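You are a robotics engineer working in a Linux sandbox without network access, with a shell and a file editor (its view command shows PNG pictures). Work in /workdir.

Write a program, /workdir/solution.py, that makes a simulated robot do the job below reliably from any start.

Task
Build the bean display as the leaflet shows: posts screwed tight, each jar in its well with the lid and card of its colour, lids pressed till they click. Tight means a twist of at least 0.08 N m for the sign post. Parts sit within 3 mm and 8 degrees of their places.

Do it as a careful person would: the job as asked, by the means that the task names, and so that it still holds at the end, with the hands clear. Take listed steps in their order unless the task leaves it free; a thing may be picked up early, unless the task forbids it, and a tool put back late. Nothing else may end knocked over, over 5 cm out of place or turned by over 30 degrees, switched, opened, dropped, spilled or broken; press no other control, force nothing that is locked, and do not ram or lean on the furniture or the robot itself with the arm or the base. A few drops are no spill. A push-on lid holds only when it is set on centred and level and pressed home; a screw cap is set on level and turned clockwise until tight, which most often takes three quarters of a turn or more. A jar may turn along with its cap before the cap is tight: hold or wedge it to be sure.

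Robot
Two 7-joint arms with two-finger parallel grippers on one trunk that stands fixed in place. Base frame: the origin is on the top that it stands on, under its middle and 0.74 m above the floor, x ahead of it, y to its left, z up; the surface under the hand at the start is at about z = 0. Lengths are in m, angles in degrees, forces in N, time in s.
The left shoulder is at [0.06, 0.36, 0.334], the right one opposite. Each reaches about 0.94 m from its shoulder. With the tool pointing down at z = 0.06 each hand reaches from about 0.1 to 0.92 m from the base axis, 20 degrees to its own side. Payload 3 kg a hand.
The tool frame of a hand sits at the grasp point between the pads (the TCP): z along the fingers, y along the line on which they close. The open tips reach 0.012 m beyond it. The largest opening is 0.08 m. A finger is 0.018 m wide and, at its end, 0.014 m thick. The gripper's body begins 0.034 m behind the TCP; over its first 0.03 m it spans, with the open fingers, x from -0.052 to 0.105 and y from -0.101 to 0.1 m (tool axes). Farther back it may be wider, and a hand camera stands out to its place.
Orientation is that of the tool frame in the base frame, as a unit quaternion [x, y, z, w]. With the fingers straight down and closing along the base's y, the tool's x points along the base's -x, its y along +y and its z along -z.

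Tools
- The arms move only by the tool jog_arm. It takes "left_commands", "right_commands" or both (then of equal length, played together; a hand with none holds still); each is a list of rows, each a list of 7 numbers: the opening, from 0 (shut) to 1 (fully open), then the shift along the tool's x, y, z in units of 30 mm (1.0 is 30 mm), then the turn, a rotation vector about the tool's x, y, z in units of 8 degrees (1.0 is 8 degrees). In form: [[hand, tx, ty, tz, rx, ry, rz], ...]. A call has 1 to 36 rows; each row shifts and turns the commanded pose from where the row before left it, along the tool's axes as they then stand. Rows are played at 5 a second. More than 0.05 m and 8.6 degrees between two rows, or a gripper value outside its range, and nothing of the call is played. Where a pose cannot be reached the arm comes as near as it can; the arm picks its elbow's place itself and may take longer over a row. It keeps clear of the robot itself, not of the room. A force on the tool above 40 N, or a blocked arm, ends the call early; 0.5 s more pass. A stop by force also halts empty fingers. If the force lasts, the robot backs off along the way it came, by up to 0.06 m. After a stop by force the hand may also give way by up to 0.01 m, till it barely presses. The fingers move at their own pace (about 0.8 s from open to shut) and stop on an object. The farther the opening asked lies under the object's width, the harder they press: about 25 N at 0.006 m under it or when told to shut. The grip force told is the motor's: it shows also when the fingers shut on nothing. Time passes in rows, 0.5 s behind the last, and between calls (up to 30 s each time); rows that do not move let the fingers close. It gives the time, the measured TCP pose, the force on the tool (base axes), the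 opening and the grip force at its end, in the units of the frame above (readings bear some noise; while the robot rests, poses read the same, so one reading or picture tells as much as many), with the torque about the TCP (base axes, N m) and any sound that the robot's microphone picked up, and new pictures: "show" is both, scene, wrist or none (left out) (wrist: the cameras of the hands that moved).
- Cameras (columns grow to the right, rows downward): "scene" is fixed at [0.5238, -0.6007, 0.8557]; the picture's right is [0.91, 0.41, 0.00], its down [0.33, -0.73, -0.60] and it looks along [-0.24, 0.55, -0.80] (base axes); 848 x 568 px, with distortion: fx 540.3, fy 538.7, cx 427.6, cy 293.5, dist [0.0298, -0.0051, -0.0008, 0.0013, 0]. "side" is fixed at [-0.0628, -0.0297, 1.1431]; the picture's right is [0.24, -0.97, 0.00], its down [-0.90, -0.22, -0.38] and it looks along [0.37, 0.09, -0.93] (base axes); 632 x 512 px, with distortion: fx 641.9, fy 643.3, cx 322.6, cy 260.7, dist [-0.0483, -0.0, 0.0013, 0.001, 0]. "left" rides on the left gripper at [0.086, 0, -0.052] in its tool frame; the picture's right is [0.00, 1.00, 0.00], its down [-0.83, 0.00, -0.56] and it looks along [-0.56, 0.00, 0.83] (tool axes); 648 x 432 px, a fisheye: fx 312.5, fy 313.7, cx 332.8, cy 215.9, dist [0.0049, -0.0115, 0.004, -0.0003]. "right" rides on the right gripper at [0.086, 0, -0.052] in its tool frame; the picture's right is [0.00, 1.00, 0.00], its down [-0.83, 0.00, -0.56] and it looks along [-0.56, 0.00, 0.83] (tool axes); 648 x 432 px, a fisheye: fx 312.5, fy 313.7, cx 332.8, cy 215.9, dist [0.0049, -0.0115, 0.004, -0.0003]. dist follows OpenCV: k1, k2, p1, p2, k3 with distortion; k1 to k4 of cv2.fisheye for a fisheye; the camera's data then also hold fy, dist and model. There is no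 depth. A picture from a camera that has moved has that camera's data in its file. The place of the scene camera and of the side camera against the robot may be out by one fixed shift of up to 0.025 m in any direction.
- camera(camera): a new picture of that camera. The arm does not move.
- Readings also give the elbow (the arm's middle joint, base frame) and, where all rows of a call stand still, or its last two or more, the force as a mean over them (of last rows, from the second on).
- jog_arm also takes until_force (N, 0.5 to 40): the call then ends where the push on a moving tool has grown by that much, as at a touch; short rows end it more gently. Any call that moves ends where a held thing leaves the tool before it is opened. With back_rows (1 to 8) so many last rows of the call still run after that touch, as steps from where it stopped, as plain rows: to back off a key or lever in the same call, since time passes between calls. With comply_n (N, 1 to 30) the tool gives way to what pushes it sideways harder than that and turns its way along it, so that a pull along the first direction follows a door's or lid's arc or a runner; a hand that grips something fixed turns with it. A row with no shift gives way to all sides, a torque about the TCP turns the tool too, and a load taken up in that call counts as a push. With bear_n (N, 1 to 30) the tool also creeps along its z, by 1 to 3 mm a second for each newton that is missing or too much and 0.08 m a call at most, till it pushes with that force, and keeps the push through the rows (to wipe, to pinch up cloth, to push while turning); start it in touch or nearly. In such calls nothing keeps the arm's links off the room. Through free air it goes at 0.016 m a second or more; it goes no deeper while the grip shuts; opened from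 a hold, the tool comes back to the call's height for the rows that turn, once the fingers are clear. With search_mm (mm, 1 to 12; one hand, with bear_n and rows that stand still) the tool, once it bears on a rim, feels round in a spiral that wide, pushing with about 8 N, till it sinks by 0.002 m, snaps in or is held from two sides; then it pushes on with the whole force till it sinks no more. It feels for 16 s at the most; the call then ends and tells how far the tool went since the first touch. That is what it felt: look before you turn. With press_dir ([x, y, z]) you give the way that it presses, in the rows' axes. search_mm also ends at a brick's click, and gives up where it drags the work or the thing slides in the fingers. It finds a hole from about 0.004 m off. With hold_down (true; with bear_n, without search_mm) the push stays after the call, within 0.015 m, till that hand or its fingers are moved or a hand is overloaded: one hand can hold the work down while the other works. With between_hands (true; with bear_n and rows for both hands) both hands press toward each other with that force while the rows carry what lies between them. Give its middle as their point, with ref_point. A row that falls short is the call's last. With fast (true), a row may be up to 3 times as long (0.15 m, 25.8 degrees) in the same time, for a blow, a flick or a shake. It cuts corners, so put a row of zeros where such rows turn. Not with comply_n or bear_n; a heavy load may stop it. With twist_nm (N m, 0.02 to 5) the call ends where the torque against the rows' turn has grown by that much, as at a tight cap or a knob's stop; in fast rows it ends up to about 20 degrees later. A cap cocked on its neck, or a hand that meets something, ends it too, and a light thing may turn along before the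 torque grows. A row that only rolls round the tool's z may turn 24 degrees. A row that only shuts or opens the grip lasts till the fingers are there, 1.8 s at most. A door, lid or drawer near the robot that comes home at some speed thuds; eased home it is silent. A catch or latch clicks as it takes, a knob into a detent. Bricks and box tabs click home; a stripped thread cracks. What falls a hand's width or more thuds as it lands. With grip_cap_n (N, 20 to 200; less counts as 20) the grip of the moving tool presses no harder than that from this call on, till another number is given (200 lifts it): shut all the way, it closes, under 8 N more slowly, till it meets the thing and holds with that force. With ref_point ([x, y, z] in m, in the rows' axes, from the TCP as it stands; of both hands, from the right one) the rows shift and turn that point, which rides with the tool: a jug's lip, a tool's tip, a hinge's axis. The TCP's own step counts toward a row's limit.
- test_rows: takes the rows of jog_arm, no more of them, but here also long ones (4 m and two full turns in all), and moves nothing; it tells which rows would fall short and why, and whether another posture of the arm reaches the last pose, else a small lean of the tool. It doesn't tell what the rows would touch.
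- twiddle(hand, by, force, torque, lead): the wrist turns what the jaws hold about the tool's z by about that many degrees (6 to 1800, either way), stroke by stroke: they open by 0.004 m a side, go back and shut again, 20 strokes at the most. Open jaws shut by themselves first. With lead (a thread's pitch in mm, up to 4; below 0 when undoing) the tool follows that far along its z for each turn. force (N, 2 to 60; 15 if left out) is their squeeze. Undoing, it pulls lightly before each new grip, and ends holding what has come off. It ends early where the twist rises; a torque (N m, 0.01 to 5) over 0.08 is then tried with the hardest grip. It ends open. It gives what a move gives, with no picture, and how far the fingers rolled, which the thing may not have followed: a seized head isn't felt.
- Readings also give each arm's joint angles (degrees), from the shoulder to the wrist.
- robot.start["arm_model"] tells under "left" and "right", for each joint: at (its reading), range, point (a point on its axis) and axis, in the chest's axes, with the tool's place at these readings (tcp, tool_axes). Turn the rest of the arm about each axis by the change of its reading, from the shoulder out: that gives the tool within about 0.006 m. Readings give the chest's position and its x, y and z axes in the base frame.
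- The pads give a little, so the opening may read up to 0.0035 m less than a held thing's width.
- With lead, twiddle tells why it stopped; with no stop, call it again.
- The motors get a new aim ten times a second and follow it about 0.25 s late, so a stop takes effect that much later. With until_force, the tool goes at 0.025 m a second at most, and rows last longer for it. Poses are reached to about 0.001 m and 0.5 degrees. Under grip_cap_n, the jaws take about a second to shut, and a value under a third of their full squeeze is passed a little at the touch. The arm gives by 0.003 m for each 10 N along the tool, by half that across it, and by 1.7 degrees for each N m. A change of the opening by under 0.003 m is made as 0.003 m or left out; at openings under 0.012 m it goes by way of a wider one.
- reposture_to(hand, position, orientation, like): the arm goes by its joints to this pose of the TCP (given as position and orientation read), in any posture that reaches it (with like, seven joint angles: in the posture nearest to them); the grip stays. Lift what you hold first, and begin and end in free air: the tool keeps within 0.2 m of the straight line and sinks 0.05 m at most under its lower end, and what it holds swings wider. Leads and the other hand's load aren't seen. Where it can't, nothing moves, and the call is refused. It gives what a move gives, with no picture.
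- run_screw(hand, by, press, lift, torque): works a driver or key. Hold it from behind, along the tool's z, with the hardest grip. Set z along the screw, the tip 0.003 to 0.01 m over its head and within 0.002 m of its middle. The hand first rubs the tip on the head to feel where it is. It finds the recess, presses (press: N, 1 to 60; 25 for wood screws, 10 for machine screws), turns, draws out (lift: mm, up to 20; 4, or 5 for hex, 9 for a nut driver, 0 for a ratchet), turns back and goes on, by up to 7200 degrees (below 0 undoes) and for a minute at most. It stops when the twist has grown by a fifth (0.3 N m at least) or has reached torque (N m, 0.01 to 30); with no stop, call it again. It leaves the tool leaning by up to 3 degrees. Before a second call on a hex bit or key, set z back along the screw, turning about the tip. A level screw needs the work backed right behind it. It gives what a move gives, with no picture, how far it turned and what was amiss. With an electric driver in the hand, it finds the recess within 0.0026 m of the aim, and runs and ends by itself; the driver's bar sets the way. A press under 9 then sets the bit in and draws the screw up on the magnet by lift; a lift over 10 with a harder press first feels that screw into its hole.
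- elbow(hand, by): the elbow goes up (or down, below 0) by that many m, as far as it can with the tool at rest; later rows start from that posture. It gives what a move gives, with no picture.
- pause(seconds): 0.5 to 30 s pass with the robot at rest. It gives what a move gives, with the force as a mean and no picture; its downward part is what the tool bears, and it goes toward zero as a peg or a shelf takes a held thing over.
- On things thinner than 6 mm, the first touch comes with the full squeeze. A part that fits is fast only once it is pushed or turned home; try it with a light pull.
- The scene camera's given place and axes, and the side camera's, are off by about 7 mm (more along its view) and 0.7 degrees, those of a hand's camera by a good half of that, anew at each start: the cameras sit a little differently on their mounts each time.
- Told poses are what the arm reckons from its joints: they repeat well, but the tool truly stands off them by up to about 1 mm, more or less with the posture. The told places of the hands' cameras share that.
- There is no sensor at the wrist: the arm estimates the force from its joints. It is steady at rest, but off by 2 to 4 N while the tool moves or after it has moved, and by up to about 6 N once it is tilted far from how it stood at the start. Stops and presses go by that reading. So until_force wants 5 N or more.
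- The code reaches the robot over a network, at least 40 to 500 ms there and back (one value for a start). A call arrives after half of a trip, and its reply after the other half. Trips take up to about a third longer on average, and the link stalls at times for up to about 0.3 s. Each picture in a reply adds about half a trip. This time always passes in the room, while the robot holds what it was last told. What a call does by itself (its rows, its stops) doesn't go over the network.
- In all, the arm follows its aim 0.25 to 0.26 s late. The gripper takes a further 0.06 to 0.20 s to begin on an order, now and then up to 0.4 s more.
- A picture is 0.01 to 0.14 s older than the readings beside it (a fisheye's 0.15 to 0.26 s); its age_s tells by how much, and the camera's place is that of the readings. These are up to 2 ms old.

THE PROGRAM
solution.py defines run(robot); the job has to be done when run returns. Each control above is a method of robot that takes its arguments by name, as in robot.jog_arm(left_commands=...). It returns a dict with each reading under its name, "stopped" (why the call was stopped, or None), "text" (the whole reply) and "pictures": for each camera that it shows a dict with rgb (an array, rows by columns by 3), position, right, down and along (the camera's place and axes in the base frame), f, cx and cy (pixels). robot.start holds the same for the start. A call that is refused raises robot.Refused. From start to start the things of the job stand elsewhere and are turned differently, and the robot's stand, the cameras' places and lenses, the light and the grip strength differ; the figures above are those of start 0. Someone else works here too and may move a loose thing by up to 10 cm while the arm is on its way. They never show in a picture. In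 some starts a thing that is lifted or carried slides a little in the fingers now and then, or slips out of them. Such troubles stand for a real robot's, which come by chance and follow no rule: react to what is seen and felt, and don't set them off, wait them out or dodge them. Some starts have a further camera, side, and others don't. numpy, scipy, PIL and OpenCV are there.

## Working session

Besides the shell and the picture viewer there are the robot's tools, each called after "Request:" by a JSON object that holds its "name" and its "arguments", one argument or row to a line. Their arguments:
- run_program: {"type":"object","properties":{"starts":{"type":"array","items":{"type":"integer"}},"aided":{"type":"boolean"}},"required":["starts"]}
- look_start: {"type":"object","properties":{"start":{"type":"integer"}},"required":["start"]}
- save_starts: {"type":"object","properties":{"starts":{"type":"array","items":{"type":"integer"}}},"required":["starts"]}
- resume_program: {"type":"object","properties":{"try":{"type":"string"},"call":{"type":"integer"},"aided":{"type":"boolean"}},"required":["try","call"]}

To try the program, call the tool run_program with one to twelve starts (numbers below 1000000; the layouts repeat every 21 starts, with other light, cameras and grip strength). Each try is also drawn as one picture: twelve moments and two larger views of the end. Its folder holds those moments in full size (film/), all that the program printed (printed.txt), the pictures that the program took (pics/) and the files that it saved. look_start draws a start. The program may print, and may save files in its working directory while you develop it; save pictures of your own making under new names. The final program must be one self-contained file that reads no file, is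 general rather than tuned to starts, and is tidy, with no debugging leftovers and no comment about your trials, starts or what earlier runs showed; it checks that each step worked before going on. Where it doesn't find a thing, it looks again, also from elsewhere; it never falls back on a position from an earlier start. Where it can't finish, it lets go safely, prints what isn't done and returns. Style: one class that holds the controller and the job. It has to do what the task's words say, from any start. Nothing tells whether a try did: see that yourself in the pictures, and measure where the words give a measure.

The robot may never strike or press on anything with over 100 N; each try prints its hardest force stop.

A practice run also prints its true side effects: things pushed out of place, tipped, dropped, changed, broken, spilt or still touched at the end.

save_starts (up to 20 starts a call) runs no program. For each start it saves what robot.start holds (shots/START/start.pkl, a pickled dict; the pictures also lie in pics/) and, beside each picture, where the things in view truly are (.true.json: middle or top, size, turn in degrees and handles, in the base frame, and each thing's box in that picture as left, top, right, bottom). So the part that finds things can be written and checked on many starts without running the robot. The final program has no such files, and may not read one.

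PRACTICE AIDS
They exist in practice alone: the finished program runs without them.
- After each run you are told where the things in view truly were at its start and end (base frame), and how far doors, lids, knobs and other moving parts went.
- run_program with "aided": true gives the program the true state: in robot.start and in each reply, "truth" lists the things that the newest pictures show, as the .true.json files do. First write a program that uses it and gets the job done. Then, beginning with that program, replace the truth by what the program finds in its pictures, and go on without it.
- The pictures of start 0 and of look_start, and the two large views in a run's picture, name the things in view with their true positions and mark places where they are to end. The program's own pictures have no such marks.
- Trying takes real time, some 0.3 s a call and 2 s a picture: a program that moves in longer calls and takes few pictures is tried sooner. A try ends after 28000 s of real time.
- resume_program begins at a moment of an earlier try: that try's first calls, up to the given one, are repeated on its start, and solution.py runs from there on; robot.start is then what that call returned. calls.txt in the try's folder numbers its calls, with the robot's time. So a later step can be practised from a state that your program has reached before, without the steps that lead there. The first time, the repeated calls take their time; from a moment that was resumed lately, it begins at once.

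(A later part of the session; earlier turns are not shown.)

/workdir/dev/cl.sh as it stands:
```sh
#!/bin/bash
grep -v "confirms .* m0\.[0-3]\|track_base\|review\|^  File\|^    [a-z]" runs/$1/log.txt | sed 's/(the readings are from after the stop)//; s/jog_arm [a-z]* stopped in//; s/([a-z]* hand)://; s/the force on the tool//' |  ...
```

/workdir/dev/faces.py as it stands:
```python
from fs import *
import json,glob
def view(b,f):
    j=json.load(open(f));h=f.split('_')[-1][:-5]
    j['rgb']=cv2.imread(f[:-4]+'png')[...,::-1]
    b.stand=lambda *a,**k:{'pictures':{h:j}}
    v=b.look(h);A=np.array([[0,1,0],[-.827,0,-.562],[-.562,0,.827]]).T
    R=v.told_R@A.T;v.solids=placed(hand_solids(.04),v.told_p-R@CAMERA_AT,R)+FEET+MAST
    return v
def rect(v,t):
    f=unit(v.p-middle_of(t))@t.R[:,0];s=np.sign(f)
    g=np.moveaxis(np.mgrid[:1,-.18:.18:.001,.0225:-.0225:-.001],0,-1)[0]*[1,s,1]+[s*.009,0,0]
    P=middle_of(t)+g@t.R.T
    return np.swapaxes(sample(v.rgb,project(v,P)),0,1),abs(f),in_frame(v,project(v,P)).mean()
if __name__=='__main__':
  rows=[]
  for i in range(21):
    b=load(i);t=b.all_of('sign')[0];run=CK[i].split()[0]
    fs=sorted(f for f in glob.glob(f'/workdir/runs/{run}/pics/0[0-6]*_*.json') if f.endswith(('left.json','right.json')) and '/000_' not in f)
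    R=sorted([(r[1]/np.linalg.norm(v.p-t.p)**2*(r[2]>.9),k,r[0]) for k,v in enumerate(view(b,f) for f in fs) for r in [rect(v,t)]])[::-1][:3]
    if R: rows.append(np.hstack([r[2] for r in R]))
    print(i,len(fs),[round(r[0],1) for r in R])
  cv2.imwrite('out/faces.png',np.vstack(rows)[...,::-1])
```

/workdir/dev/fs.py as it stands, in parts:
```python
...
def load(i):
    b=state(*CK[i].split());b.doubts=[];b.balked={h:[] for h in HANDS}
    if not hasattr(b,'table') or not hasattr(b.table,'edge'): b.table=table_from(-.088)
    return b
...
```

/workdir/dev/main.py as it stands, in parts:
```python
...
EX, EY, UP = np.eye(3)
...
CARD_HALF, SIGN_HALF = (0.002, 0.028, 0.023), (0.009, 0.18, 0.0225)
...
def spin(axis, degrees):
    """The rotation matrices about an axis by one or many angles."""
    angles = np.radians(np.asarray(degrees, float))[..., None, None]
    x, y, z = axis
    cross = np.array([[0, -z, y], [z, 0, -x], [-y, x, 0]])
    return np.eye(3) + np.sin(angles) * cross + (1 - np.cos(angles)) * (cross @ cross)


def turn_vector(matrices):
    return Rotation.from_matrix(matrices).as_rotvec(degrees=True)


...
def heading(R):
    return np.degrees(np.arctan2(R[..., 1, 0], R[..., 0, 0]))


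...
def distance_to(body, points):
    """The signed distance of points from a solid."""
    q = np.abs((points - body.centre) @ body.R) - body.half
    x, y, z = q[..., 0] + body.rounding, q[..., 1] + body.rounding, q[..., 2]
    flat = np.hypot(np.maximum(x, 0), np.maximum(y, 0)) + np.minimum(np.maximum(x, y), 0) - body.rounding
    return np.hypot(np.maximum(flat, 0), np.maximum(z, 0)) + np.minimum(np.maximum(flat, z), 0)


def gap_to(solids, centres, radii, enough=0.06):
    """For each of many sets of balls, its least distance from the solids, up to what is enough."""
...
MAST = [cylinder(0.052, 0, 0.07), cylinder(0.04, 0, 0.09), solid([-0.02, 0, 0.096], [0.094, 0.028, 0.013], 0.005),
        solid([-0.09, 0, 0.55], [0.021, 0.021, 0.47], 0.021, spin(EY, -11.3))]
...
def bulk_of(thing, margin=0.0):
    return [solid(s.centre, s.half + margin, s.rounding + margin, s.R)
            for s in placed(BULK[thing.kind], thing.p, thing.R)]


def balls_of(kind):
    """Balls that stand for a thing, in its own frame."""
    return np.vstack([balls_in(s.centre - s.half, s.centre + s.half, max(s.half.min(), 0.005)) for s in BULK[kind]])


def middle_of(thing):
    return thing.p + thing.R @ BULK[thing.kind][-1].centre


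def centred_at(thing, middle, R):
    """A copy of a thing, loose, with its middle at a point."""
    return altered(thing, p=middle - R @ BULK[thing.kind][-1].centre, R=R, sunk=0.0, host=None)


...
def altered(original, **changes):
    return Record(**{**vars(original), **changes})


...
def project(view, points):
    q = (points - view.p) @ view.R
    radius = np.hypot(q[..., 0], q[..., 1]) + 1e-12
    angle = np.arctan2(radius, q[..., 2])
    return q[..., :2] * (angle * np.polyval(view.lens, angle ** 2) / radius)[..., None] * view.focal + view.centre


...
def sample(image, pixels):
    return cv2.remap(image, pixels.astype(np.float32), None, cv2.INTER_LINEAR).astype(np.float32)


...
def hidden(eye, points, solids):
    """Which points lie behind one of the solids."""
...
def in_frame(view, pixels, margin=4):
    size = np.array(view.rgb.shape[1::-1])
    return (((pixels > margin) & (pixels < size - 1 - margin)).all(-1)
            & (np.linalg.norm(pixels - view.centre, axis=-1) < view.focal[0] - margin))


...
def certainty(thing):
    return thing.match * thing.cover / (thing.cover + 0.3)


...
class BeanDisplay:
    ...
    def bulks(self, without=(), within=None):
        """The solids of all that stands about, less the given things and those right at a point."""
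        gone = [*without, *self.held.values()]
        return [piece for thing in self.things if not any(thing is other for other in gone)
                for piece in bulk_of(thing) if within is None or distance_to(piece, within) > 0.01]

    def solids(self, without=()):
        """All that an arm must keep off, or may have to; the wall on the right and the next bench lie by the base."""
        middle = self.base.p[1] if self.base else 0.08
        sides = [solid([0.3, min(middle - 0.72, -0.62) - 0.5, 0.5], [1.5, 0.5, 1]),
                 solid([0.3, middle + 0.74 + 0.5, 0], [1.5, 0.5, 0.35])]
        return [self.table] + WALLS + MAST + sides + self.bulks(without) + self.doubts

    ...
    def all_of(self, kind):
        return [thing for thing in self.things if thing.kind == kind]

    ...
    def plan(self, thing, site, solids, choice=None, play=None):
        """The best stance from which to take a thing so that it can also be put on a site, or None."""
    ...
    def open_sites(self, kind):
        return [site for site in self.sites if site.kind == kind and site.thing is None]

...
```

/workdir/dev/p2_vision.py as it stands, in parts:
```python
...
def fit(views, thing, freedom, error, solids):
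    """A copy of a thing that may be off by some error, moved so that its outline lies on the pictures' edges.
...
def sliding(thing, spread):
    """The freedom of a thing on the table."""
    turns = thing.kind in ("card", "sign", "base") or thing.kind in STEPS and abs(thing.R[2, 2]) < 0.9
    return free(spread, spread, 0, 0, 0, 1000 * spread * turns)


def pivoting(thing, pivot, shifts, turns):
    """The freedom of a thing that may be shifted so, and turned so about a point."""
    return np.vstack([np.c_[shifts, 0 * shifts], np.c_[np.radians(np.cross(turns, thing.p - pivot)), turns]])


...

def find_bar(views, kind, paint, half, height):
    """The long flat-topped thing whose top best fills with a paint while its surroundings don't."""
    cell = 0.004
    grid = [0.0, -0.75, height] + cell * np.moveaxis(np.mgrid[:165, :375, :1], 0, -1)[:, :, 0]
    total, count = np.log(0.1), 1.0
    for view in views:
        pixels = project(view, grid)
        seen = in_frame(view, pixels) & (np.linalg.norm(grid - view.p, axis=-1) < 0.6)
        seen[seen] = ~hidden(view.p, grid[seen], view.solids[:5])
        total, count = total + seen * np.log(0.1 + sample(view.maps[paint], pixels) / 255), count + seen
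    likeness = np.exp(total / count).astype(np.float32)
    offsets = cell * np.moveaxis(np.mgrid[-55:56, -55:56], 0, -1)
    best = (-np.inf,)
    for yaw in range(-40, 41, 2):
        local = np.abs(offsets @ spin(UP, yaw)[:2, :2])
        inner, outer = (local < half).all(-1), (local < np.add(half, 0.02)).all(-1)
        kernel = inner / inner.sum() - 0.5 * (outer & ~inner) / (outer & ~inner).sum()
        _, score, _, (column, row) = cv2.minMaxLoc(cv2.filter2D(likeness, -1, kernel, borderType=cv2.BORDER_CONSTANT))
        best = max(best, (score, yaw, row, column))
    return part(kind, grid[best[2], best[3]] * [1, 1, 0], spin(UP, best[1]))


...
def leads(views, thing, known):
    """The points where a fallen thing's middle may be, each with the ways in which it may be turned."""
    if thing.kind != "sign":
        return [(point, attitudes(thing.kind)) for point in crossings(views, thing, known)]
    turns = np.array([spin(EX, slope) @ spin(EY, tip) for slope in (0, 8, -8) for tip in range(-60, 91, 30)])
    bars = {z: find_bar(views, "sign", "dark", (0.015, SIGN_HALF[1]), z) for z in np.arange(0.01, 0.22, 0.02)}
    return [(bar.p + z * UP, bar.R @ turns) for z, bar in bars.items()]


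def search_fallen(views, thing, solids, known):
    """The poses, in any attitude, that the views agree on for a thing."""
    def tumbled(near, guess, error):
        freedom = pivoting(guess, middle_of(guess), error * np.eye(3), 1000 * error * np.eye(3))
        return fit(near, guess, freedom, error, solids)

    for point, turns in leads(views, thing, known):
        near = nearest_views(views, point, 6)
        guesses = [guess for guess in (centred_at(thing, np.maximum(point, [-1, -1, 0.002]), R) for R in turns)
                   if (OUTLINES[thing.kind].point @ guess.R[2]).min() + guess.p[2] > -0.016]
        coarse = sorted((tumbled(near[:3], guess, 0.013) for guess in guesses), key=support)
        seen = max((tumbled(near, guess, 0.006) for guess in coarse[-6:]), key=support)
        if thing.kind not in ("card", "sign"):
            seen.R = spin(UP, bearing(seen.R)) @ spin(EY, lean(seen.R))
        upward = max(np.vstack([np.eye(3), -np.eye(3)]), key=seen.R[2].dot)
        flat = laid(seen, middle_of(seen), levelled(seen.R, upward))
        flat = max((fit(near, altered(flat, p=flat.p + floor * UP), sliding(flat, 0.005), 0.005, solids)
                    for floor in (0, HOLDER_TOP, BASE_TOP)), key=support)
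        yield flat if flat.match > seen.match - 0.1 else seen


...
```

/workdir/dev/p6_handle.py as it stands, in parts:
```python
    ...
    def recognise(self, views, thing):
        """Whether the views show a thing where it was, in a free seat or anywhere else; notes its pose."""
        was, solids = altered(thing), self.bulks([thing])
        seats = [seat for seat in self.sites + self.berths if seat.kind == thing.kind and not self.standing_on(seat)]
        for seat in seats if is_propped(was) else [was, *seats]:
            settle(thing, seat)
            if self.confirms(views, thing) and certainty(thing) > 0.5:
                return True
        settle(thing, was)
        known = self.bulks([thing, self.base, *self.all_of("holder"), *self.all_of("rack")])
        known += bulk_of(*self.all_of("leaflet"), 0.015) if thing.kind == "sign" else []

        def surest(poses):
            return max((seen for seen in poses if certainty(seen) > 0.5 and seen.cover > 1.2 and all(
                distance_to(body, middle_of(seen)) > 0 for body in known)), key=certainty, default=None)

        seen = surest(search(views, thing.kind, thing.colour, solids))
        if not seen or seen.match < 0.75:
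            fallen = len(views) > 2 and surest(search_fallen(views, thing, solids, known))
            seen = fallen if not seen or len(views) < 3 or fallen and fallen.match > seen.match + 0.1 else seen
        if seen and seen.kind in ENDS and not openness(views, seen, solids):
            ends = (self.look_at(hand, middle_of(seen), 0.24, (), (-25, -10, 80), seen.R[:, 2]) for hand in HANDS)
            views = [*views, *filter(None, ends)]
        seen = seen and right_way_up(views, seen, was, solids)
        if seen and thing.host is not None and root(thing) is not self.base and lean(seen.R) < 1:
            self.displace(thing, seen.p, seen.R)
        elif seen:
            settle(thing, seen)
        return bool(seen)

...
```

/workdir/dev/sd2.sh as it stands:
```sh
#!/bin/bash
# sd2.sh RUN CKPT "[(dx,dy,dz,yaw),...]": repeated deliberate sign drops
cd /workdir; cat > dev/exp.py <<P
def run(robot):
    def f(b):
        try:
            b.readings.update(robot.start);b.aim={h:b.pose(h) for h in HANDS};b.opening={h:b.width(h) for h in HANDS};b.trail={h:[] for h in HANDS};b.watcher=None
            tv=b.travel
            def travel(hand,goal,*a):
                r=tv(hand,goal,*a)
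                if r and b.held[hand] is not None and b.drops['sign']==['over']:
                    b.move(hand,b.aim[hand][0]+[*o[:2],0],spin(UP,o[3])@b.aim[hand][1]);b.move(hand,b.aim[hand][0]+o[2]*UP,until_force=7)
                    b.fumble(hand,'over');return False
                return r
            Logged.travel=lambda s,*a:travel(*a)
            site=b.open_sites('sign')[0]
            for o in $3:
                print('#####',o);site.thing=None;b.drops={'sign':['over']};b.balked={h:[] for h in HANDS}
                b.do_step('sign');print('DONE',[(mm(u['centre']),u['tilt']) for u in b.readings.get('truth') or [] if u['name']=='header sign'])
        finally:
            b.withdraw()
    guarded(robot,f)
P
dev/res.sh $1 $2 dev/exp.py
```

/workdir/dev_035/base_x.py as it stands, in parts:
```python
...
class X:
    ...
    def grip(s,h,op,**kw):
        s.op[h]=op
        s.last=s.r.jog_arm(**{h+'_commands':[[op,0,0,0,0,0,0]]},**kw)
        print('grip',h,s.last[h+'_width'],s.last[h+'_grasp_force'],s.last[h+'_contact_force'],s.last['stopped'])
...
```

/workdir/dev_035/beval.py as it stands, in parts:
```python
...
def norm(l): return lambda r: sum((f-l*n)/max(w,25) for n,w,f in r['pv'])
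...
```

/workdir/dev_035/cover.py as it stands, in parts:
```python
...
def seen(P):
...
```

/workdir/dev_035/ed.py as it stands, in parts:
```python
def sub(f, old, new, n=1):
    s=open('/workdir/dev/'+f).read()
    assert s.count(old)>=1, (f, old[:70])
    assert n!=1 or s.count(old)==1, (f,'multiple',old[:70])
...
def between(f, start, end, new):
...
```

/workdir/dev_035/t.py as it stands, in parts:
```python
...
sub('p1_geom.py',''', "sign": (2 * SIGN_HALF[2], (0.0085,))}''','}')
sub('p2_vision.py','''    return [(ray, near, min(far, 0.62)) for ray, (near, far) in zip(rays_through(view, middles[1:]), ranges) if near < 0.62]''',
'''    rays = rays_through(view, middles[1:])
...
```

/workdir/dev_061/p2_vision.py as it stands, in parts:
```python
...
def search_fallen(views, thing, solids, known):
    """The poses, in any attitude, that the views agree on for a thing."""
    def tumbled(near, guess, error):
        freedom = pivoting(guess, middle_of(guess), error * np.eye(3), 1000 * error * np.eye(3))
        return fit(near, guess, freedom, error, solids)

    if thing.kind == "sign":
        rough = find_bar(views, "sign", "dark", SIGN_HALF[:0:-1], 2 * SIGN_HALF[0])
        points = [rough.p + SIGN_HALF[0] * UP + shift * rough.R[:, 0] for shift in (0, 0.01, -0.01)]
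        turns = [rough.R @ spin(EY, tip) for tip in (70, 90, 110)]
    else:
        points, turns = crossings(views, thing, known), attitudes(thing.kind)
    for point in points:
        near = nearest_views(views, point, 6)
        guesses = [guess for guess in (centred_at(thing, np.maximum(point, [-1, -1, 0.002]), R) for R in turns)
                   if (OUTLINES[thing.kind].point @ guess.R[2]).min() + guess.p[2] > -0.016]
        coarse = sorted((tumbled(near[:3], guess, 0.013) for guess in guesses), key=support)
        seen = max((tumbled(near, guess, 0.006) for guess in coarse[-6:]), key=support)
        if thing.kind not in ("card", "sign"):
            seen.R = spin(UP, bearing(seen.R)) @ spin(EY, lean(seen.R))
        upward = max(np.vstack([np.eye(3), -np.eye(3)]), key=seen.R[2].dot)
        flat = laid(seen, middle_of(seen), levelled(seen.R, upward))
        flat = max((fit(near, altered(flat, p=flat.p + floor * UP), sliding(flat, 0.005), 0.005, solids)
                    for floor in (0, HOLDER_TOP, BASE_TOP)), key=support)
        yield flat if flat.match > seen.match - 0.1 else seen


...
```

View /workdir/dev/out/m.png

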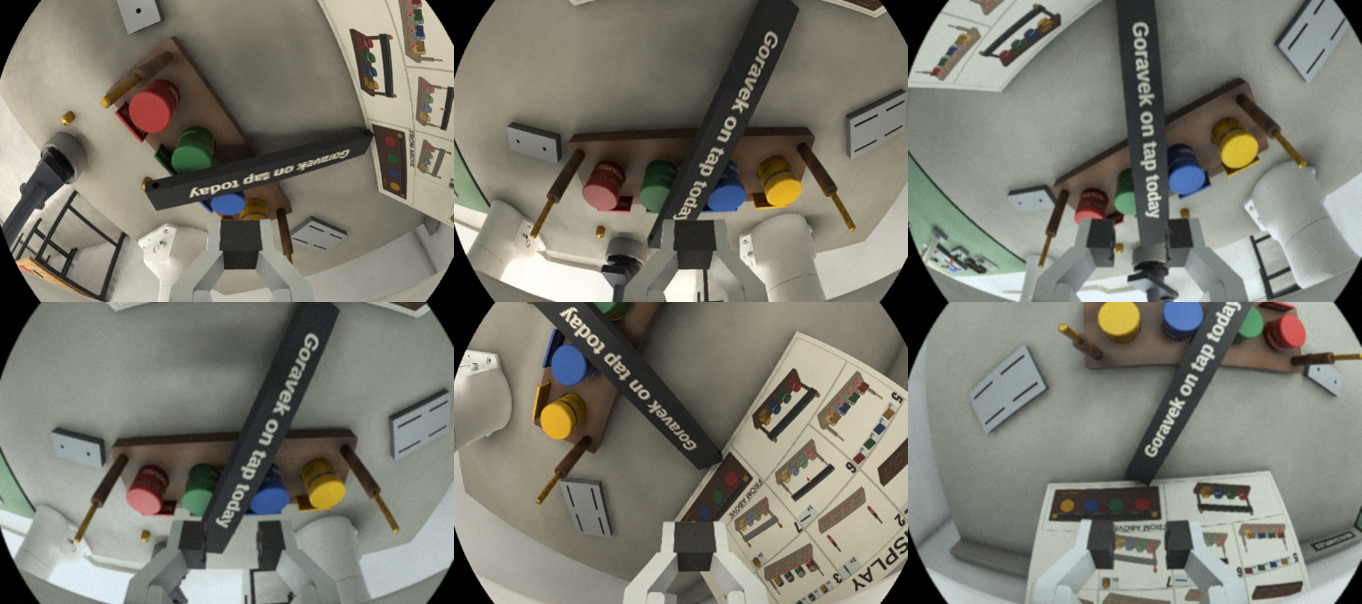

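```bash
cd /workdir/dev; cat > vox.py <<'P'
from faces import *
from scipy import ndimage
b=load(12);t=b.all_of('sign')[0];b.look_at=lambda *a,**k:None;t.face=np.load('out/face.npy')
CASES=[('068_start159',['754_left','756_left','761_right','763_right'],(358,-185,61)),
('068_start159',['756_left','761_right','763_right','768_left','774_right'],(358,-185,61)),
('067_start159',['655_right','658_right','660_right'],(251,-143,90)),
('067_start159',['655_right','658_right','660_right','667_left','670_left'],(251,-143,90)),
('064_start159',['654_right','657_right','662_left'],(384,-121,9)),
('062_start159',['606_right','608_right','608_right'],(307,-148,190)),
('062_start159',['614_left','616_left','620_left'],(260,-144,139)),
('062_start159',['616_left','620_left','624_left','630_right','637_left','642_right'],(260,-144,139))]
def views(c): return [view(b,f'/workdir/runs/{c[0]}/pics/{n}.json') for n in c[1]]
if __name__=='__main__':
  ims=[]
  for c in CASES:
    V=views(c);t0=time.time();L=[]
    for z in np.arange(.005,.22,.008):
        grid=[0,-.55,z]+.006*np.moveaxis(np.mgrid[:110,:130,:1],0,-1)[:,:,0]
        total,count=np.log(.1),1.
        for v in V:
            px=project(v,grid);seen=in_frame(v,px)&(np.linalg.norm(grid-v.p,axis=-1)<.6)
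            seen[seen]=~hidden(v.p,grid[seen],v.solids[:5])
            total,count=total+seen*np.log(.1+sample(v.maps['dark'],px)/255),count+seen
        L.append(np.exp(total/count))
    L=np.array(L);print(L.max(),time.time()-t0)
    ims.append(np.vstack([L.mean(0)/L.mean(0).max(),L.max(0)/L.max(),L.max(1)[::-1]/L.max()]))
  cv2.imwrite('out/m.png',cv2.resize((255*np.hstack(ims)).astype(np.uint8),None,fx=1.4,fy=1.4))
P
python3 vox.py
```

```text
0.680948321727758 0.9905781745910645
0.7376107602913946 1.1251726150512695
0.604010542917552 0.6175460815429688
0.7281960760200402 1.1276016235351562
0.604010542917552 0.7466542720794678
0.604010542917552 0.7477660179138184
0.604010542917552 0.6318485736846924
0.7187829133120468 1.2119746208190918
```

View /workdir/dev/out/m.png

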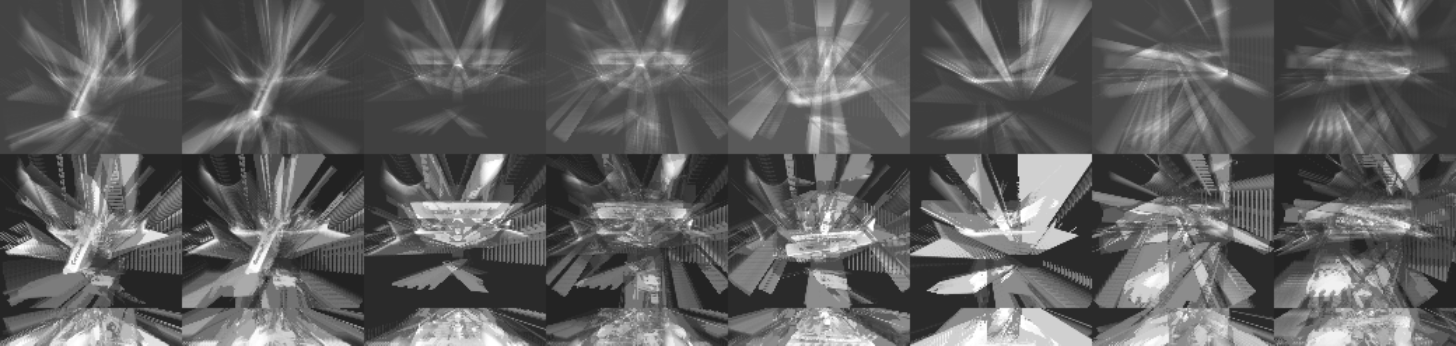

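```bash
cd /workdir/dev; python3 - <<'P'
from ed import *
sub('p2_vision.py','def find_bar(views, kind, paint, half, height):','def find_bar(views, kind, paint, half, height, yaws=range(-40, 41, 2)):')
sub('p2_vision.py','    for yaw in range(-40, 41, 2):\n        local','    for yaw in yaws:\n        local')
between('p2_vision.py','    turns = np.array([spin(EX, slope)','def search_fallen','''    turns = np.array([spin(EX, slope) @ spin(EY, tip) for slope in range(-18, 19, 9) for tip in range(-45, 91, 45)])
    bars = {z: find_bar(views, "sign", "dark", (0.015, SIGN_HALF[1]), z, range(-90, 90, 3))
            for z in np.arange(0.01, 0.22, 0.02)}
    return [(bar.p + z * UP, bar.R @ turns) for z, bar in bars.items()]


''')
P
grep -n "^def leads" -A14 p2_vision.py; cd ..; dev/build.sh dev/e_all.py; cd dev; cat > vox2.py <<'P'
from vox import *
for k in map(int,sys.argv[1:]):
    c=CASES[k];V=views(c);t0=time.time();t.p=np.array([.31,-.15,0]);t.R=b.base.R;t.host=None
    S=list(search_fallen(V,t,b.bulks([t]),[]));dt=time.time()-t0
    if k<2: print([((p*1000).round().tolist(),heading(R[len(R)//2-1]).round()) for p,R in leads(V,t,[])])
    print(k,c[2],round(dt),'s',[((middle_of(s)*1000).round().tolist(),round(float(s.match),2),round(s.cover,1)) for s in sorted(S,key=certainty)[-3:]])
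P
(python3 vox2.py 0 2 4 6 > out/a.txt &  python3 vox2.py 1 3 5 7 > out/b.txt; wait); cat out/a.txt out/b.txt | sed 's/np.float64//g; s/\.0\b//g'
```

```text
409:def leads(views, thing, known):
410-    """The points where a fallen thing's middle may be, each with the ways in which it may be turned."""
411-    if thing.kind != "sign":
412-        return [(point, attitudes(thing.kind)) for point in crossings(views, thing, known)]
413-    turns = np.array([spin(EX, slope) @ spin(EY, tip) for slope in range(-18, 19, 9) for tip in range(-45, 91, 45)])
414-    bars = {z: find_bar(views, "sign", "dark", (0.015, SIGN_HALF[1]), z, range(-90, 90, 3))
415-            for z in np.arange(0.01, 0.22, 0.02)}
416-    return [(bar.p + z * UP, bar.R @ turns) for z, bar in bars.items()]
417-
418-
419-def search_fallen(views, thing, solids, known):
420-    """The poses, in any attitude, that the views agree on for a thing."""
421-    def tumbled(near, guess, error):
422-        freedom = pivoting(guess, middle_of(guess), error * np.eye(3), 1000 * error * np.eye(3))
423-        return fit(near, guess, freedom, error, solids)
[([404, -202, 10], (69)), ([392, -190, 30], (69)), ([420, -198, 50], (63)), ([404, -186, 70], (66)), ([360, -166, 90], (66)), ([372, -166, 110], (66)), ([152, -70, 130], (60)), ([176, 6, 150], (-90)), ([180, 6, 170], (-87)), ([252, 2, 190], (-90)), ([176, 6, 210], (-90))]
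0 (358, -185, 61) 10 s [([369, -179, 47], 0.39, 2.9), ([408, -199, 27], 0.44, 1.9), ([399, -193, 37], 0.43, 2.8)]
2 (251, -143, 90) 9 s [([173, -26, 150], 0.28, 1.4), ([237, -130, 30], 0.34, 1), ([254, -142, 89], 0.37, 2.5)]
4 (384, -121, 9) 11 s [([340, -94, 20], 0.25, 2.4), ([348, -135, 23], 0.31, 2.6), ([383, -121, 9], 0.81, 2.8)]
6 (260, -144, 139) 10 s [([261, -144, 139], 0.64, 2), ([261, -144, 139], 0.63, 2), ([261, -144, 139], 0.64, 2)]
[([432, -210, 10], (72)), ([432, -206, 30], (63)), ([420, -198, 50], (63)), ([408, -190, 70], (63)), ([392, -182, 90], (63)), ([576, -390, 110], (24)), ([540, -338, 130], (24)), ([560, -390, 150], (27)), ([544, -398, 170], (21)), ([512, -334, 190], (18)), ([500, -330, 210], (18))]
1 (358, -185, 61) 11 s [([408, -208, 45], 0.52, 3.5), ([360, -186, 57], 0.62, 3.5), ([359, -186, 60], 0.63, 4.2)]
3 (251, -143, 90) 12 s [([228, -168, 9], 0.42, 0.5), ([247, -141, 71], 0.33, 3.3), ([252, -143, 90], 0.55, 4.4)]
5 (307, -148, 190) 10 s [([26, 87, 24], 0.58, 1.3), ([96, 58, 66], 0.63, 1), ([69, 67, 51], 0.66, 1.3)]
7 (260, -144, 139) 11 s [([548, -228, 31], 0.59, 1.1), ([259, -144, 139], 0.62, 3.6), ([259, -144, 139], 0.62, 3.6)]
```

```bash
cd /workdir/dev; cat > vox3.py <<'P'
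from vox import *
V=views(CASES[3]);S=b.bulks([t])
g=centred_at(t,np.array([.251,-.143,.090]),spin(EY,90))
s=fit(V,g,pivoting(g,middle_of(g),.003*np.eye(3),3*np.eye(3)),.003,S);print(middle_of(s),turn_vector(s.R),s.match,s.cover)
print([round(float(fit([v],s,sliding(s,.001),.002,S).match),2) for v in V])
for k in (2,3):
  for s in sorted(search_fallen(views(CASES[k]),t,S,[]),key=certainty)[-2:]: print((middle_of(s)*1000).round(),turn_vector(s.R).round(),s.match)
  print([((p*1000).round().tolist(),float(heading(R[9]).round())) for p,R in leads(views(CASES[k]),t,[])])
cv2.imwrite('out/m.png',cv2.resize(np.hstack([v.maps['dark'] for v in V[:3]]),None,fx=.6,fy=.6))
P
python3 vox3.py; grep -n "DARKER\|^GLARE" p2_vision.py | head -3
```

```text
[ 0.25 -0.14  0.09] [-0.12 89.17 -0.03] 0.5527160817468788 4.396551724137931
[0.58, 0.54, 0.51, 0.56, 0.62]
[ 237. -130.   30.] [17. 89. 13.] 0.33560921013086525
[ 254. -142.   89.] [ 1. 91. -1.] 0.37093024804232155
[([216.0, -118.0, 10.0], 0.0), ([224.0, -114.0, 30.0], 0.0), ([236.0, -94.0, 50.0], 0.0), ([152.0, -62.0, 70.0], 57.0), ([268.0, -146.0, 90.0], 0.0), ([176.0, -14.0, 110.0], -81.0), ([152.0, -90.0, 130.0], 60.0), ([176.0, -30.0, 150.0], 81.0), ([216.0, -38.0, 170.0], 81.0), ([232.0, -38.0, 190.0], 84.0), ([276.0, -42.0, 210.0], -90.0)]
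[ 247. -141.   71.] [ 6. 87.  3.] 0.3307773715983596
[ 252. -143.   90.] [-0. 89. -0.] 0.55238477236345
[([216.0, -174.0, 10.0], 0.0), ([224.0, -166.0, 30.0], 0.0), ([236.0, -94.0, 50.0], 0.0), ([252.0, -130.0, 70.0], 0.0), ([268.0, -146.0, 90.0], 0.0), ([176.0, -10.0, 110.0], -81.0), ([176.0, -18.0, 130.0], -90.0), ([172.0, -30.0, 150.0], 81.0), ([200.0, -98.0, 170.0], 54.0), ([264.0, -126.0, 190.0], 0.0), ([328.0, -122.0, 210.0], -42.0)]
95:GLARE = {"jar": 0.25}
100:DARKER = ("dark", "timber")
204:        fitting[these] = (ramp(inside, 0.1, 0.4) * ramp(brightening[these], 0.01, 0.06) if paint in DARKER
```

View /workdir/dev/out/m.png

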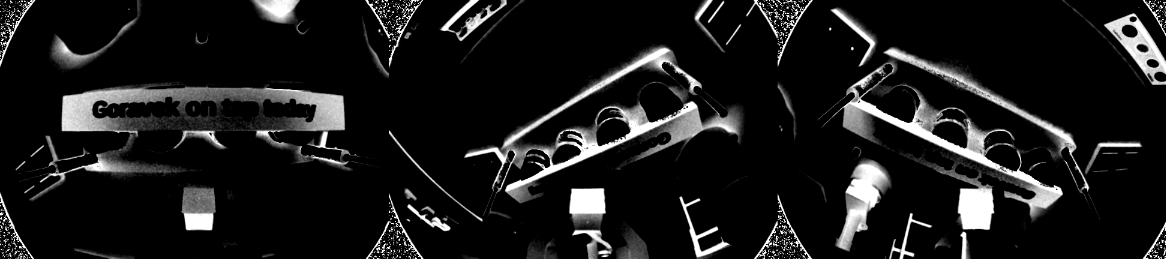

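```bash
cd /workdir/dev; grep -n "sign" ../runs/053_start131/log.txt | cut -c1-140 | head -20; python3 - <<'P'
from ed import *
sub('p2_vision.py','''        if thing.kind not in ("card", "sign"):
            seen.R''','''        if thing.kind == "sign":
            shifts = 0.012 * np.vstack([np.arange(-4, 5)[:, None] * EY, UP, -UP]) @ seen.R.T
            seen = max((tumbled(near, altered(seen, p=seen.p + shift), 0.008) for shift in shifts), key=support)
        elif thing.kind != "card":
            seen.R''')
P
cd ..; dev/build.sh dev/e_all.py; cd dev; sed -i '/if k<2/d' vox2.py
(python3 vox2.py 0 2 4 6 > out/a.txt &  python3 vox2.py 1 3 5 7 > out/b.txt; wait); cat out/a.txt out/b.txt | sed 's/np.float64//g; s/\.0\b//g'
```

```text
7:sign [ 354.8 -179.8    0. ] -0.9 0.48 10.5
72:      #45 review sign m0.27 c0.47 d[-0.7 -0.2  0. ] r[0.   0.   0.13]
100:      #54 review sign m0.53 c0.91 d[ 1.4 -1.3  0. ] r[ 0.    0.   -0.48]
308:-- ckpt 783 == sign [ 354.8 -179.8    0. ] -> [ 295.8 -150.7  123. ] left pitch 0 grip [ 0.   0.  49.5] cost 5.1 t=1843 cpu=247
309:      #171 confirms sign m0.12 c0.70 d[-0.3  0.   0. ] r[0.   0.   0.32]
310:      #172 confirms sign m0.27 c1.38 d[-0.4  0.4  0. ] r[0.   0.   0.21]
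311:   RELOCATE sign
312:      #174 confirms sign m0.28 c1.81 d[-1.3 -3.5  0. ] r[ 0.    0.   -0.04]
313:      #174 confirms sign m0.10 c0.94 d[1.3 1.6 0. ] r[ 0.    0.   -0.02]
314:      #175 confirms sign m0.31 c2.81 d[-0.8 -3.4  0. ] r[0.   0.   0.02]
315:      #175 confirms sign m0.09 c1.32 d[1.3 1.6 0. ] r[ 0.    0.   -0.01]
316:      #176 confirms sign m0.36 c3.83 d[ 0.  -1.8  0. ] r[0.   0.   0.01]
317:      #176 confirms sign m0.08 c2.05 d[1.9 1.  0. ] r[0.   0.   0.07]
322:-- ckpt 808 == sign [ 354.9 -160.8    0. ] -> [ 295.8 -150.7  123. ] left pitch 0 grip [ 0.  10.  49.5] cost 5.3 t=1894 cpu=258
323:      #177 confirms sign m0.56 c0.68 d[ 0.8 -1.   0. ] r[ 0.    0.   -0.18]
0 (358, -185, 61) 14 s [([399, -193, 37], 0.43, 2.8), ([399, -193, 37], 0.43, 2.8), ([373, -170, 80], 0.43, 2.8)]
2 (251, -143, 90) 12 s [([221, -127, 13], 0.39, 0.6), ([246, -130, 29], 0.43, 1), ([251, -142, 90], 0.53, 2.6)]
4 (384, -121, 9) 15 s [([346, -99, 23], 0.25, 2.7), ([340, -97, 19], 0.28, 2.4), ([383, -121, 9], 0.81, 2.8)]
6 (260, -144, 139) 12 s [([261, -144, 139], 0.64, 2), ([261, -144, 139], 0.64, 2), ([261, -144, 139], 0.64, 2)]
1 (358, -185, 61) 16 s [([360, -187, 57], 0.62, 3.5), ([359, -186, 60], 0.63, 4.1), ([358, -185, 59], 0.66, 3.5)]
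3 (251, -143, 90) 17 s [([241, -136, 46], 0.4, 2.3), ([224, -168, -1], 0.6, 0.6), ([252, -143, 90], 0.56, 4.4)]
5 (307, -148, 190) 13 s [([30, 87, 26], 0.58, 1.4), ([98, 37, 69], 0.59, 1.3), ([75, 62, 54], 0.63, 1.2)]
7 (260, -144, 139) 16 s [([582, -225, 47], 0.54, 1), ([259, -144, 139], 0.62, 3.6), ([259, -144, 139], 0.62, 3.6)]
```

```bash
cd /workdir/dev; python3 - <<'P'
from ed import *
sub('p6_handle.py','''        known += bulk_of(*self.all_of("leaflet"), 0.015) if thing.kind == "sign" else []

        def surest(poses):
            return max((seen for seen in poses if certainty(seen) > 0.5 and seen.cover > 1.2 and all(
                distance_to(body, middle_of(seen)) > 0 for body in known)), key=certainty, default=None)
''','''        lookalikes = MAST + bulk_of(*self.all_of("leaflet")) if thing.kind == "sign" else []

        def credible(seen):
            core = seen.p + balls_of(seen.kind)[:, :3] @ seen.R.T
            return (certainty(seen) > 0.5 and seen.cover > 1.2 and gap_to(lookalikes, core[None], 0.0)[0] > 0
                    and all(distance_to(body, middle_of(seen)) > 0 for body in known))

        def surest(poses):
            return max(filter(credible, poses), key=certainty, default=None)
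''')
P
cd ..; dev/build.sh dev/e_all.py; cd dev; cat > vox2.py <<'P'
from vox import *
for k in map(int,sys.argv[1:]):
    c=CASES[k];V=views(c);t0=time.time();t.p=np.array([.31,-.15,0]);t.R=b.base.R;t.host=None
    ok=b.recognise(V,t);print(k,c[2],ok,(middle_of(t)*1000).round(1),t.R[:,2].round(2),round(time.time()-t0),'s')
    if ok:
        pl=b.plan(t,b.open_sites('sign')[0],b.solids([t]));print('  plan',pl and (pl.hand,pl.cost,pl.grip.width))
P
(python3 vox2.py 0 2 4 6 > out/a.txt &  python3 vox2.py 1 3 5 7 > out/b.txt; wait); cat out/a.txt out/b.txt | sed 's/np.float64//g; s/\.0\b//g'
```

```text
0 (358, -185, 61) False [ 310.  -150.    22.5] [0. 0. 1.] 16 s
2 (251, -143, 90) False [ 310.  -150.    22.5] [0. 0. 1.] 13 s
4 (384, -121, 9) True [ 383.5 -121.2    9. ] [-0.99 -0.15  0.  ] 14 s
  plan None
6 (260, -144, 139) True [ 260.9 -144.   138.8] [-0.08 -0.02  1.  ] 13 s
  plan ('left', (1.5306990320846825), 0.018)
1 (358, -185, 61) True [ 357.8 -185.4   58.9] [-0.44 -0.9  -0.05] 16 s
  plan ('right', (10.166416408449306), 0.045)
3 (251, -143, 90) True [ 251.5 -142.6   89.7] [-1.   -0.   -0.02] 18 s
  plan ('right', (8.275172372176225), 0.045)
5 (307, -148, 190) True [74.5 62.4 53.9] [0.99 0.12 0.03] 13 s
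  plan None
7 (260, -144, 139) True [ 259.4 -143.9  139.1] [-0.02 -0.04  1.  ] 17 s
  plan ('left', (1.3178890562381853), 0.018)
```

```bash
cd /workdir/dev; python3 - <<'P'
from ed import *
sub('p2_vision.py','''    bars = {z: find_bar(views, "sign", "dark", (0.015, SIGN_HALF[1]), z, range(-90, 90, 3))
            for z in np.arange(0.01, 0.22, 0.02)}
    return [(bar.p + z * UP, bar.R @ turns) for z, bar in bars.items()]
''','''    bars = [(z, find_bar(views, "sign", "dark", (0.015, SIGN_HALF[1]), z, yaws))
            for z in np.arange(0.01, 0.22, 0.02) for yaws in (range(-39, 40, 3), range(42, 139, 3))]
    return [(bar.p + z * UP, bar.R @ turns) for z, bar in bars]
''')
P
cd ..; dev/sd2.sh 063_start159 580 "[(0.003,0.012,0,0),(-0.012,0,0,0),(0.025,0,0,0),(0.0,0.0,0,4),(0.012,0,0,0),(0.0,0.02,0,-2)]"
```

```text
resume at call 580
```

Request:
{"name": "resume_program", "arguments": {
  "try": "063_start159",
  "call": 580,
  "aided": true
}}

```text
start 159: the program ran to its end; ended at 1805 s after 285 calls; force stops 1, the hardest at 40 N; side effects: none; picture: runs/069_start159/film.png
truly, at the start (base frame, m): house blend jar middle [0.457, 0.09, 0.031], turned 124.0 degrees; house blend card middle [0.35, -0.543, 0.028], turned -63.0 degrees; highland coffee jar middle [0.456, -0.114, 0.031], turned 12.0 degrees; highland coffee card middle [0.314, -0.472, 0.028], turned -63.0 degrees; filter coffee jar middle [0.449, -0.031, 0.031], turned 24.0 degrees; filter coffee card middle [0.4, -0.518, 0.028], turned -63.0 degrees; valley coffee jar middle [0.142, 0.233, 0.031], turned 55.0 degrees; valley coffee card middle [0.364, -0.447, 0.028], turned -63.0 degrees; brass finial middle [0.078, 0.048, 0.013], turned 120.0 degrees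; brass finial middle [0.119, -0.145, 0.013], turned -122.0 degrees; header sign middle [0.375, -0.192, 0.023], turned -90.0 degrees; jar lid middle [0.23, -0.498, 0.008], turned 72.0 degrees; jar lid middle [0.127, -0.212, 0.008], turned 47.0 degrees; jar lid middle [0.222, -0.415, 0.008], turned -14.0 degrees; jar lid middle [0.445, -0.233, 0.008], turned -41.0 degrees; sign post middle [0.32, 0.148, 0.09], turned -105.0 degrees
truly, at the end (base frame, m): 
RuntimeError: no way was found to seat each sign
54 pics; 865 calls; cpu 49 clock 1804.7 MB 159
```

```bash
cd /workdir && dev/cl.sh 069_start159 | grep -v "SHORT\|STOW\|RELOCATE\|heard\|CARRY_OUT\|looking\|seen_in\|{'clock"
```

```text
##### (0.003, 0.012, 0, 0)
-- ckpt 580 == sign [ 375.7 -192.     0. ] -> [ 309.8 -150.8  123. ] right pitch 0 grip [ 0.   0.  49.5] cost 4.9 t=1333 cpu=1
      #0 confirms sign m0.44 c0.70 d[0.5 0.3 0. ] r[0.   0.   0.36]
      #1 confirms sign m0.58 c1.70 d[-0.9 -0.2  0. ] r[ 0.   0.  -0.1]
   TEST DROP sign over [ 312.4 -138.2  284.3]
   FOUND [71.  13.1 45. ] lean 180.0 0.1
-- ckpt 605 SHOVE from [ 384.  -125.1   22.5] 4.0 tilt 90.0 TRUE[-166.    14.1   14.5]
  stroke right pitch 0 6 of 6 by [ 47.6 -27.5   0. ] turn 0.0 cost -7.0 [  36.    2.   -0.  156.   -0.   22. -174.]
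      #4 confirms sign m0.53 c0.92 d[-0.3 -1.1  0. ] r[-0.  -0.  -0.2]
   [611]  row 4  FORCE [ 383.3 -126.    57.3] [-0.6  1.9 -0.1]
  [617] rubbed tcp [ 432.5 -152.5   57.1] F [0.2 5.6 7. ] w 0.0162 grip 1.0
      #5 confirms sign m0.54 c0.88 d[-0.   0.7  0. ] r[-0.    0.   -2.24]
      #7 confirms sign m0.81 c1.82 d[0.5 1.4 0. ] r[-0.   -0.    0.01]
   FOUND [0.5 1.4 0. ] lean 180.0 0.81
-- ckpt 625 SHOVE from [ 433.3 -150.6   22.5] 1.0 tilt 90.0 TRUE[-213.3  -45.4   14.5]
  stroke right pitch 0 6 of 6 by [  0. -55.   0.] turn 0.0 cost -7.0 [ 29.   5.  -0. 151.   0.  23.  89.]
      #8 confirms sign m0.99 c0.54 d[-0.   0.5  0. ] r[-0.    0.    0.08]
   [632]  row 4  FORCE [ 433.5 -149.4   57.4] [0.1 1.  2.9]
1427 s: stopped in row 1   passed its limit at 40 N 
   [633]  row 1   passed its limit at 40 N  [ 433.4 -149.6   57.4] [0.4 2.7 1.2]
  [638] rubbed tcp [ 433.  -205.3   57.1] F [-1.3  4.2  8.9] w 0.0159 grip 0.4
      #9 confirms sign m0.96 c0.54 d[-0.8  0.3  0. ] r[-0.    0.   -0.55]
-- ckpt 642 SHOVE from [ 431.8 -204.8   22.5] 1.0 tilt 90.0 TRUE[-211.8    8.8   14.5]
  stroke right pitch 0 6 of 6 by [  0. -55.   0.] turn 0.0 cost -7.0 [  23.    2.   -0.  156.   -0.   22. -172.]
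      #10 confirms sign m0.66 c1.00 d[-0.1 -3.5  0. ] r[-0.    0.    0.05]
   [650]  row 4  FORCE [ 432.2 -207.7   57.4] [-0.6  1.5  0.8]
  [656] rubbed tcp [ 432.  -260.6   57.1] F [0.2 6.6 9. ] w 0.0159 grip 0.1
      #11 confirms sign m0.61 c1.00 d[-1.7 -0.1  0. ] r[-0.    0.   -0.07]
      #13 confirms sign m0.74 c2.00 d[0.4 0.3 0. ] r[-0.    0.    0.01]
   FOUND [0.4 0.3 0. ] lean 180.0 0.74
-- ckpt 664 SHOVE from [ 430.9 -260.7   22.5] 2.0 tilt 90.0 None
  stroke right pitch 0 6 of 6 by [ 0. 55.  0.] turn 0.0 cost -7.0 [  15.   -0.   -0.  159.   -0.   21. -180.]
      #14 confirms sign m0.61 c1.00 d[-0.5 -0.3  0. ] r[-0.    0.   -0.04]
   [670]  row 4  FORCE [ 430.3 -260.9   57.4] [-0.5  2.8  1.9]
  [676] rubbed tcp [ 432.2 -205.5   57.2] F [ 0.  -0.7 10.6] w 0.0154 grip 0.0
      #15 confirms sign m0.65 c1.00 d[-0.8 -1.1  0. ] r[-0.    0.    0.03]
      #17 confirms sign m0.73 c2.00 d[0.5 2.  0. ] r[-0.   -0.    0.02]
   FOUND [0.5 2.  0. ] lean 180.0 0.73
-- ckpt 684 SHOVE from [ 432.3 -204.7   22.5] 2.0 tilt 90.0 TRUE[-212.3    8.7   14.5]
  stroke right pitch 0 6 of 6 by [  0. -55.   0.] turn 0.0 cost -7.0 [  23.    2.   -0.  156.   -0.   22. -172.]
      #18 confirms sign m0.68 c1.00 d[-0.4 -1.6  0. ] r[ 0.    0.   -0.03]
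   [690]  row 3  FORCE [ 431.6 -206.    57.2] [-0.9  3.6  2.4]
  [696] rubbed tcp [ 432.6 -258.9   57.1] F [ 0.5  6.  10.8] w 0.0159 grip 0.0
      #19 confirms sign m0.57 c1.00 d[-1.6 -0.4  0. ] r[-0.   -0.    0.14]
      #21 confirms sign m0.76 c2.00 d[0.6 0.7 0. ] r[-0.    0.   -0.08]
   FOUND [0.6 0.7 0. ] lean 180.0 0.76
-- ckpt 704 SHOVE from [ 431.9 -258.6   22.5] 2.0 tilt 90.0 TRUE[-207.9  -22.4   14.5]
  stroke right pitch 0 6 of 6 by [ 0. 55.  0.] turn 0.0 cost -7.0 [  15.   -0.   -0.  159.   -0.   21. -180.]
      #22 confirms sign m0.56 c1.00 d[-0.4 -0.5  0. ] r[ 0.    0.   -0.04]
   [710]  row 4  FORCE [ 430.8 -258.8   57.5] [-1.2  2.1  1.2]
  [716] rubbed tcp [ 431.9 -203.8   57.2] F [-0.6 -0.1  9. ] w 0.0157 grip 0.1
      #23 confirms sign m0.64 c1.00 d[-0.7 -1.2  0. ] r[ 0.    0.   -0.02]
      #25 confirms sign m0.75 c2.00 d[0.7 1.4 0. ] r[-0.    0.    0.07]
   FOUND [0.7 1.4 0. ] lean 180.0 0.75
-- ckpt 724 SHOVE from [ 432.6 -204.    22.5] 2.0 tilt 90.0 None
  stroke right pitch 0 6 of 6 by [  0. -55.   0.] turn 0.0 cost -7.0 [  23.    2.   -0.  156.   -0.   22. -172.]
      #26 confirms sign m0.63 c1.00 d[-0.5 -1.7  0. ] r[-0.    0.   -0.14]
   [730]  row 4  FORCE [ 431.9 -205.3   57.2] [-1.7  2.6  2. ]
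  [736] rubbed tcp [ 433.5 -258.2   57.3] F [-0.7  6.4 11. ] w 0.0154 grip 0.0
      #27 confirms sign m0.61 c1.00 d[-1.6 -0.5  0. ] r[0.   0.   0.05]
      #29 confirms sign m0.76 c2.00 d[0.5 0.  0. ] r[0.   0.   0.05]
   FOUND [0.5 0.  0. ] lean 180.0 0.76
-- ckpt 744 SHOVE from [ 432.8 -259.    22.5] 2.0 tilt 90.0 TRUE[-208.8  -22.    14.5]
  stroke right pitch 0 6 of 6 by [ 0. 55.  0.] turn 0.0 cost -7.0 [  15.    0.   -0.  159.   -0.   21. -180.]
      #30 confirms sign m0.62 c1.00 d[-0.6  0.1  0. ] r[-0.    0.   -0.08]
   [750]  row 4  FORCE [ 431.7 -258.5   57.4] [-2.   1.9  1.5]
  [756] rubbed tcp [ 432.7 -204.4   57.2] F [-0.8 -1.3  9.8] w 0.0157 grip 0.0
      #31 confirms sign m0.64 c1.00 d[-0.4 -0.5  0. ] r[0.   0.   0.38]
      #33 confirms sign m0.74 c2.00 d[0.8 1.5 0. ] r[-0.    0.    0.07]
   FOUND [0.8 1.5 0. ] lean 180.0 0.74
-- ckpt 764 SHOVE from [ 434.  -203.8   22.5] 2.0 tilt 90.0 TRUE[-214.     7.8   14.5]
  stroke right pitch 0 6 of 6 by [  0. -55.   0.] turn 0.0 cost -7.0 [  23.    2.   -0.  155.   -0.   22. -172.]
      #34 confirms sign m0.65 c1.00 d[-0.7 -0.9  0. ] r[0.   0.   0.01]
   [770]  row 4  FORCE [ 433.2 -204.3   57.2] [-1.5  1.8  1.5]
  [776] rubbed tcp [ 434.5 -258.9   57.4] F [-1.   5.2  8.5] w 0.0165 grip 1.1
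      #35 confirms sign m0.61 c1.00 d[-1.4 -0.1  0. ] r[-0.  -0.  -0.4]
      #37 confirms sign m0.76 c2.00 d[0.5 0.5 0. ] r[-0.    0.   -0.05]
   FOUND [0.5 0.5 0. ] lean 180.0 0.76
-- ckpt 784 SHOVE from [ 434.  -258.6   22.5] 2.0 tilt 90.0 TRUE[-210.   -22.4   14.5]
  stroke right pitch 0 6 of 6 by [ 0. 55.  0.] turn 0.0 cost -7.0 [  15.    0.   -0.  159.   -0.   21. -180.]
      #38 confirms sign m0.61 c1.00 d[-0.7 -0.6  0. ] r[-0.    0.    0.07]
   [790]  row 4  FORCE [ 433.3 -258.7   57.3] [-1.8  2.8  0.7]
  [796] rubbed tcp [ 433.2 -202.9   57.3] F [-1.2 -2.8  8.7] w 0.0157 grip 0.1
      #39 confirms sign m0.67 c1.00 d[-0.5 -0.9  0. ] r[-0.    0.   -0.11]
      #41 confirms sign m0.74 c2.00 d[0.2 1.7 0. ] r[0.   0.   0.13]
   FOUND [0.2 1.7 0. ] lean 180.0 0.74
-- ckpt 804 SHOVE from [ 432.9 -202.7   22.5] 2.0 tilt 90.0 None
  stroke right pitch 0 6 of 6 by [  0. -55.   0.] turn 0.0 cost -7.0 [  23.    2.   -0.  156.   -0.   22. -172.]
      #42 confirms sign m0.64 c1.00 d[-0.4 -1.1  0. ] r[ 0.   -0.   -0.02]
   [810]  row 3  FORCE [ 432.3 -202.9   57.4] [-0.6  0.6  1. ]
  [816] rubbed tcp [ 432.9 -257.9   57.2] F [-1.7  5.4  8.9] w 0.0162 grip 0.1
      #43 confirms sign m0.61 c1.00 d[-0.4 -0.3  0. ] r[-0.    0.   -0.15]
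      #45 confirms sign m0.80 c2.00 d[-0.   0.2  0. ] r[-0.    0.   -0.07]
   FOUND [-0.   0.2  0. ] lean 180.0 0.8
-- ckpt 824 SHOVE from [ 432.6 -258.9   22.5] 3.0 tilt 90.0 TRUE[-208.6  -22.1   14.5]
  stroke right pitch 0 6 of 6 by [ 0. 55.  0.] turn 0.0 cost -7.0 [  15.    0.   -0.  159.   -0.   21. -180.]
      #46 confirms sign m0.63 c1.00 d[-0.3 -0.2  0. ] r[ 0.   -0.    0.13]
   [830]  row 4  FORCE [ 432.2 -258.7   57.2] [-0.6  2.4  0.4]
  [836] rubbed tcp [ 432.9 -203.9   57.1] F [-0.9 -3.  11.4] w 0.0159 grip 0.1
      #47 confirms sign m0.62 c1.00 d[-1.2 -0.7  0. ] r[-0.    0.   -0.02]
      #49 confirms sign m0.75 c2.00 d[0.5 1.7 0. ] r[ 0.   -0.   -0.15]
   FOUND [0.5 1.7 0. ] lean 180.0 0.75
-- ckpt 844 SHOVE from [ 433.  -203.1   22.5] 2.0 tilt 90.0 None
  stroke right pitch 0 6 of 6 by [  0. -55.   0.] turn 0.0 cost -7.0 [  23.    2.   -0.  156.   -0.   22. -172.]
      #50 confirms sign m0.70 c1.00 d[-0.4 -1.1  0. ] r[0.   0.   0.16]
   [850]  row 5  FORCE [ 432.7 -203.6   57.4] [-1.   0.2  2.2]
  [856] rubbed tcp [ 433.4 -257.4   57.2] F [-0.2  4.9 11.3] w 0.0165 grip 1.2
      #51 confirms sign m0.64 c1.00 d[-1.6 -0.6  0. ] r[ 0.    0.   -0.11]
      #53 confirms sign m0.78 c2.00 d[0.6 0.1 0. ] r[ 0.    0.   -0.07]
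   FOUND [0.6 0.1 0. ] lean 180.0 0.78
Traceback (most recent call last):
RuntimeError: no way was found to seat each sign
```

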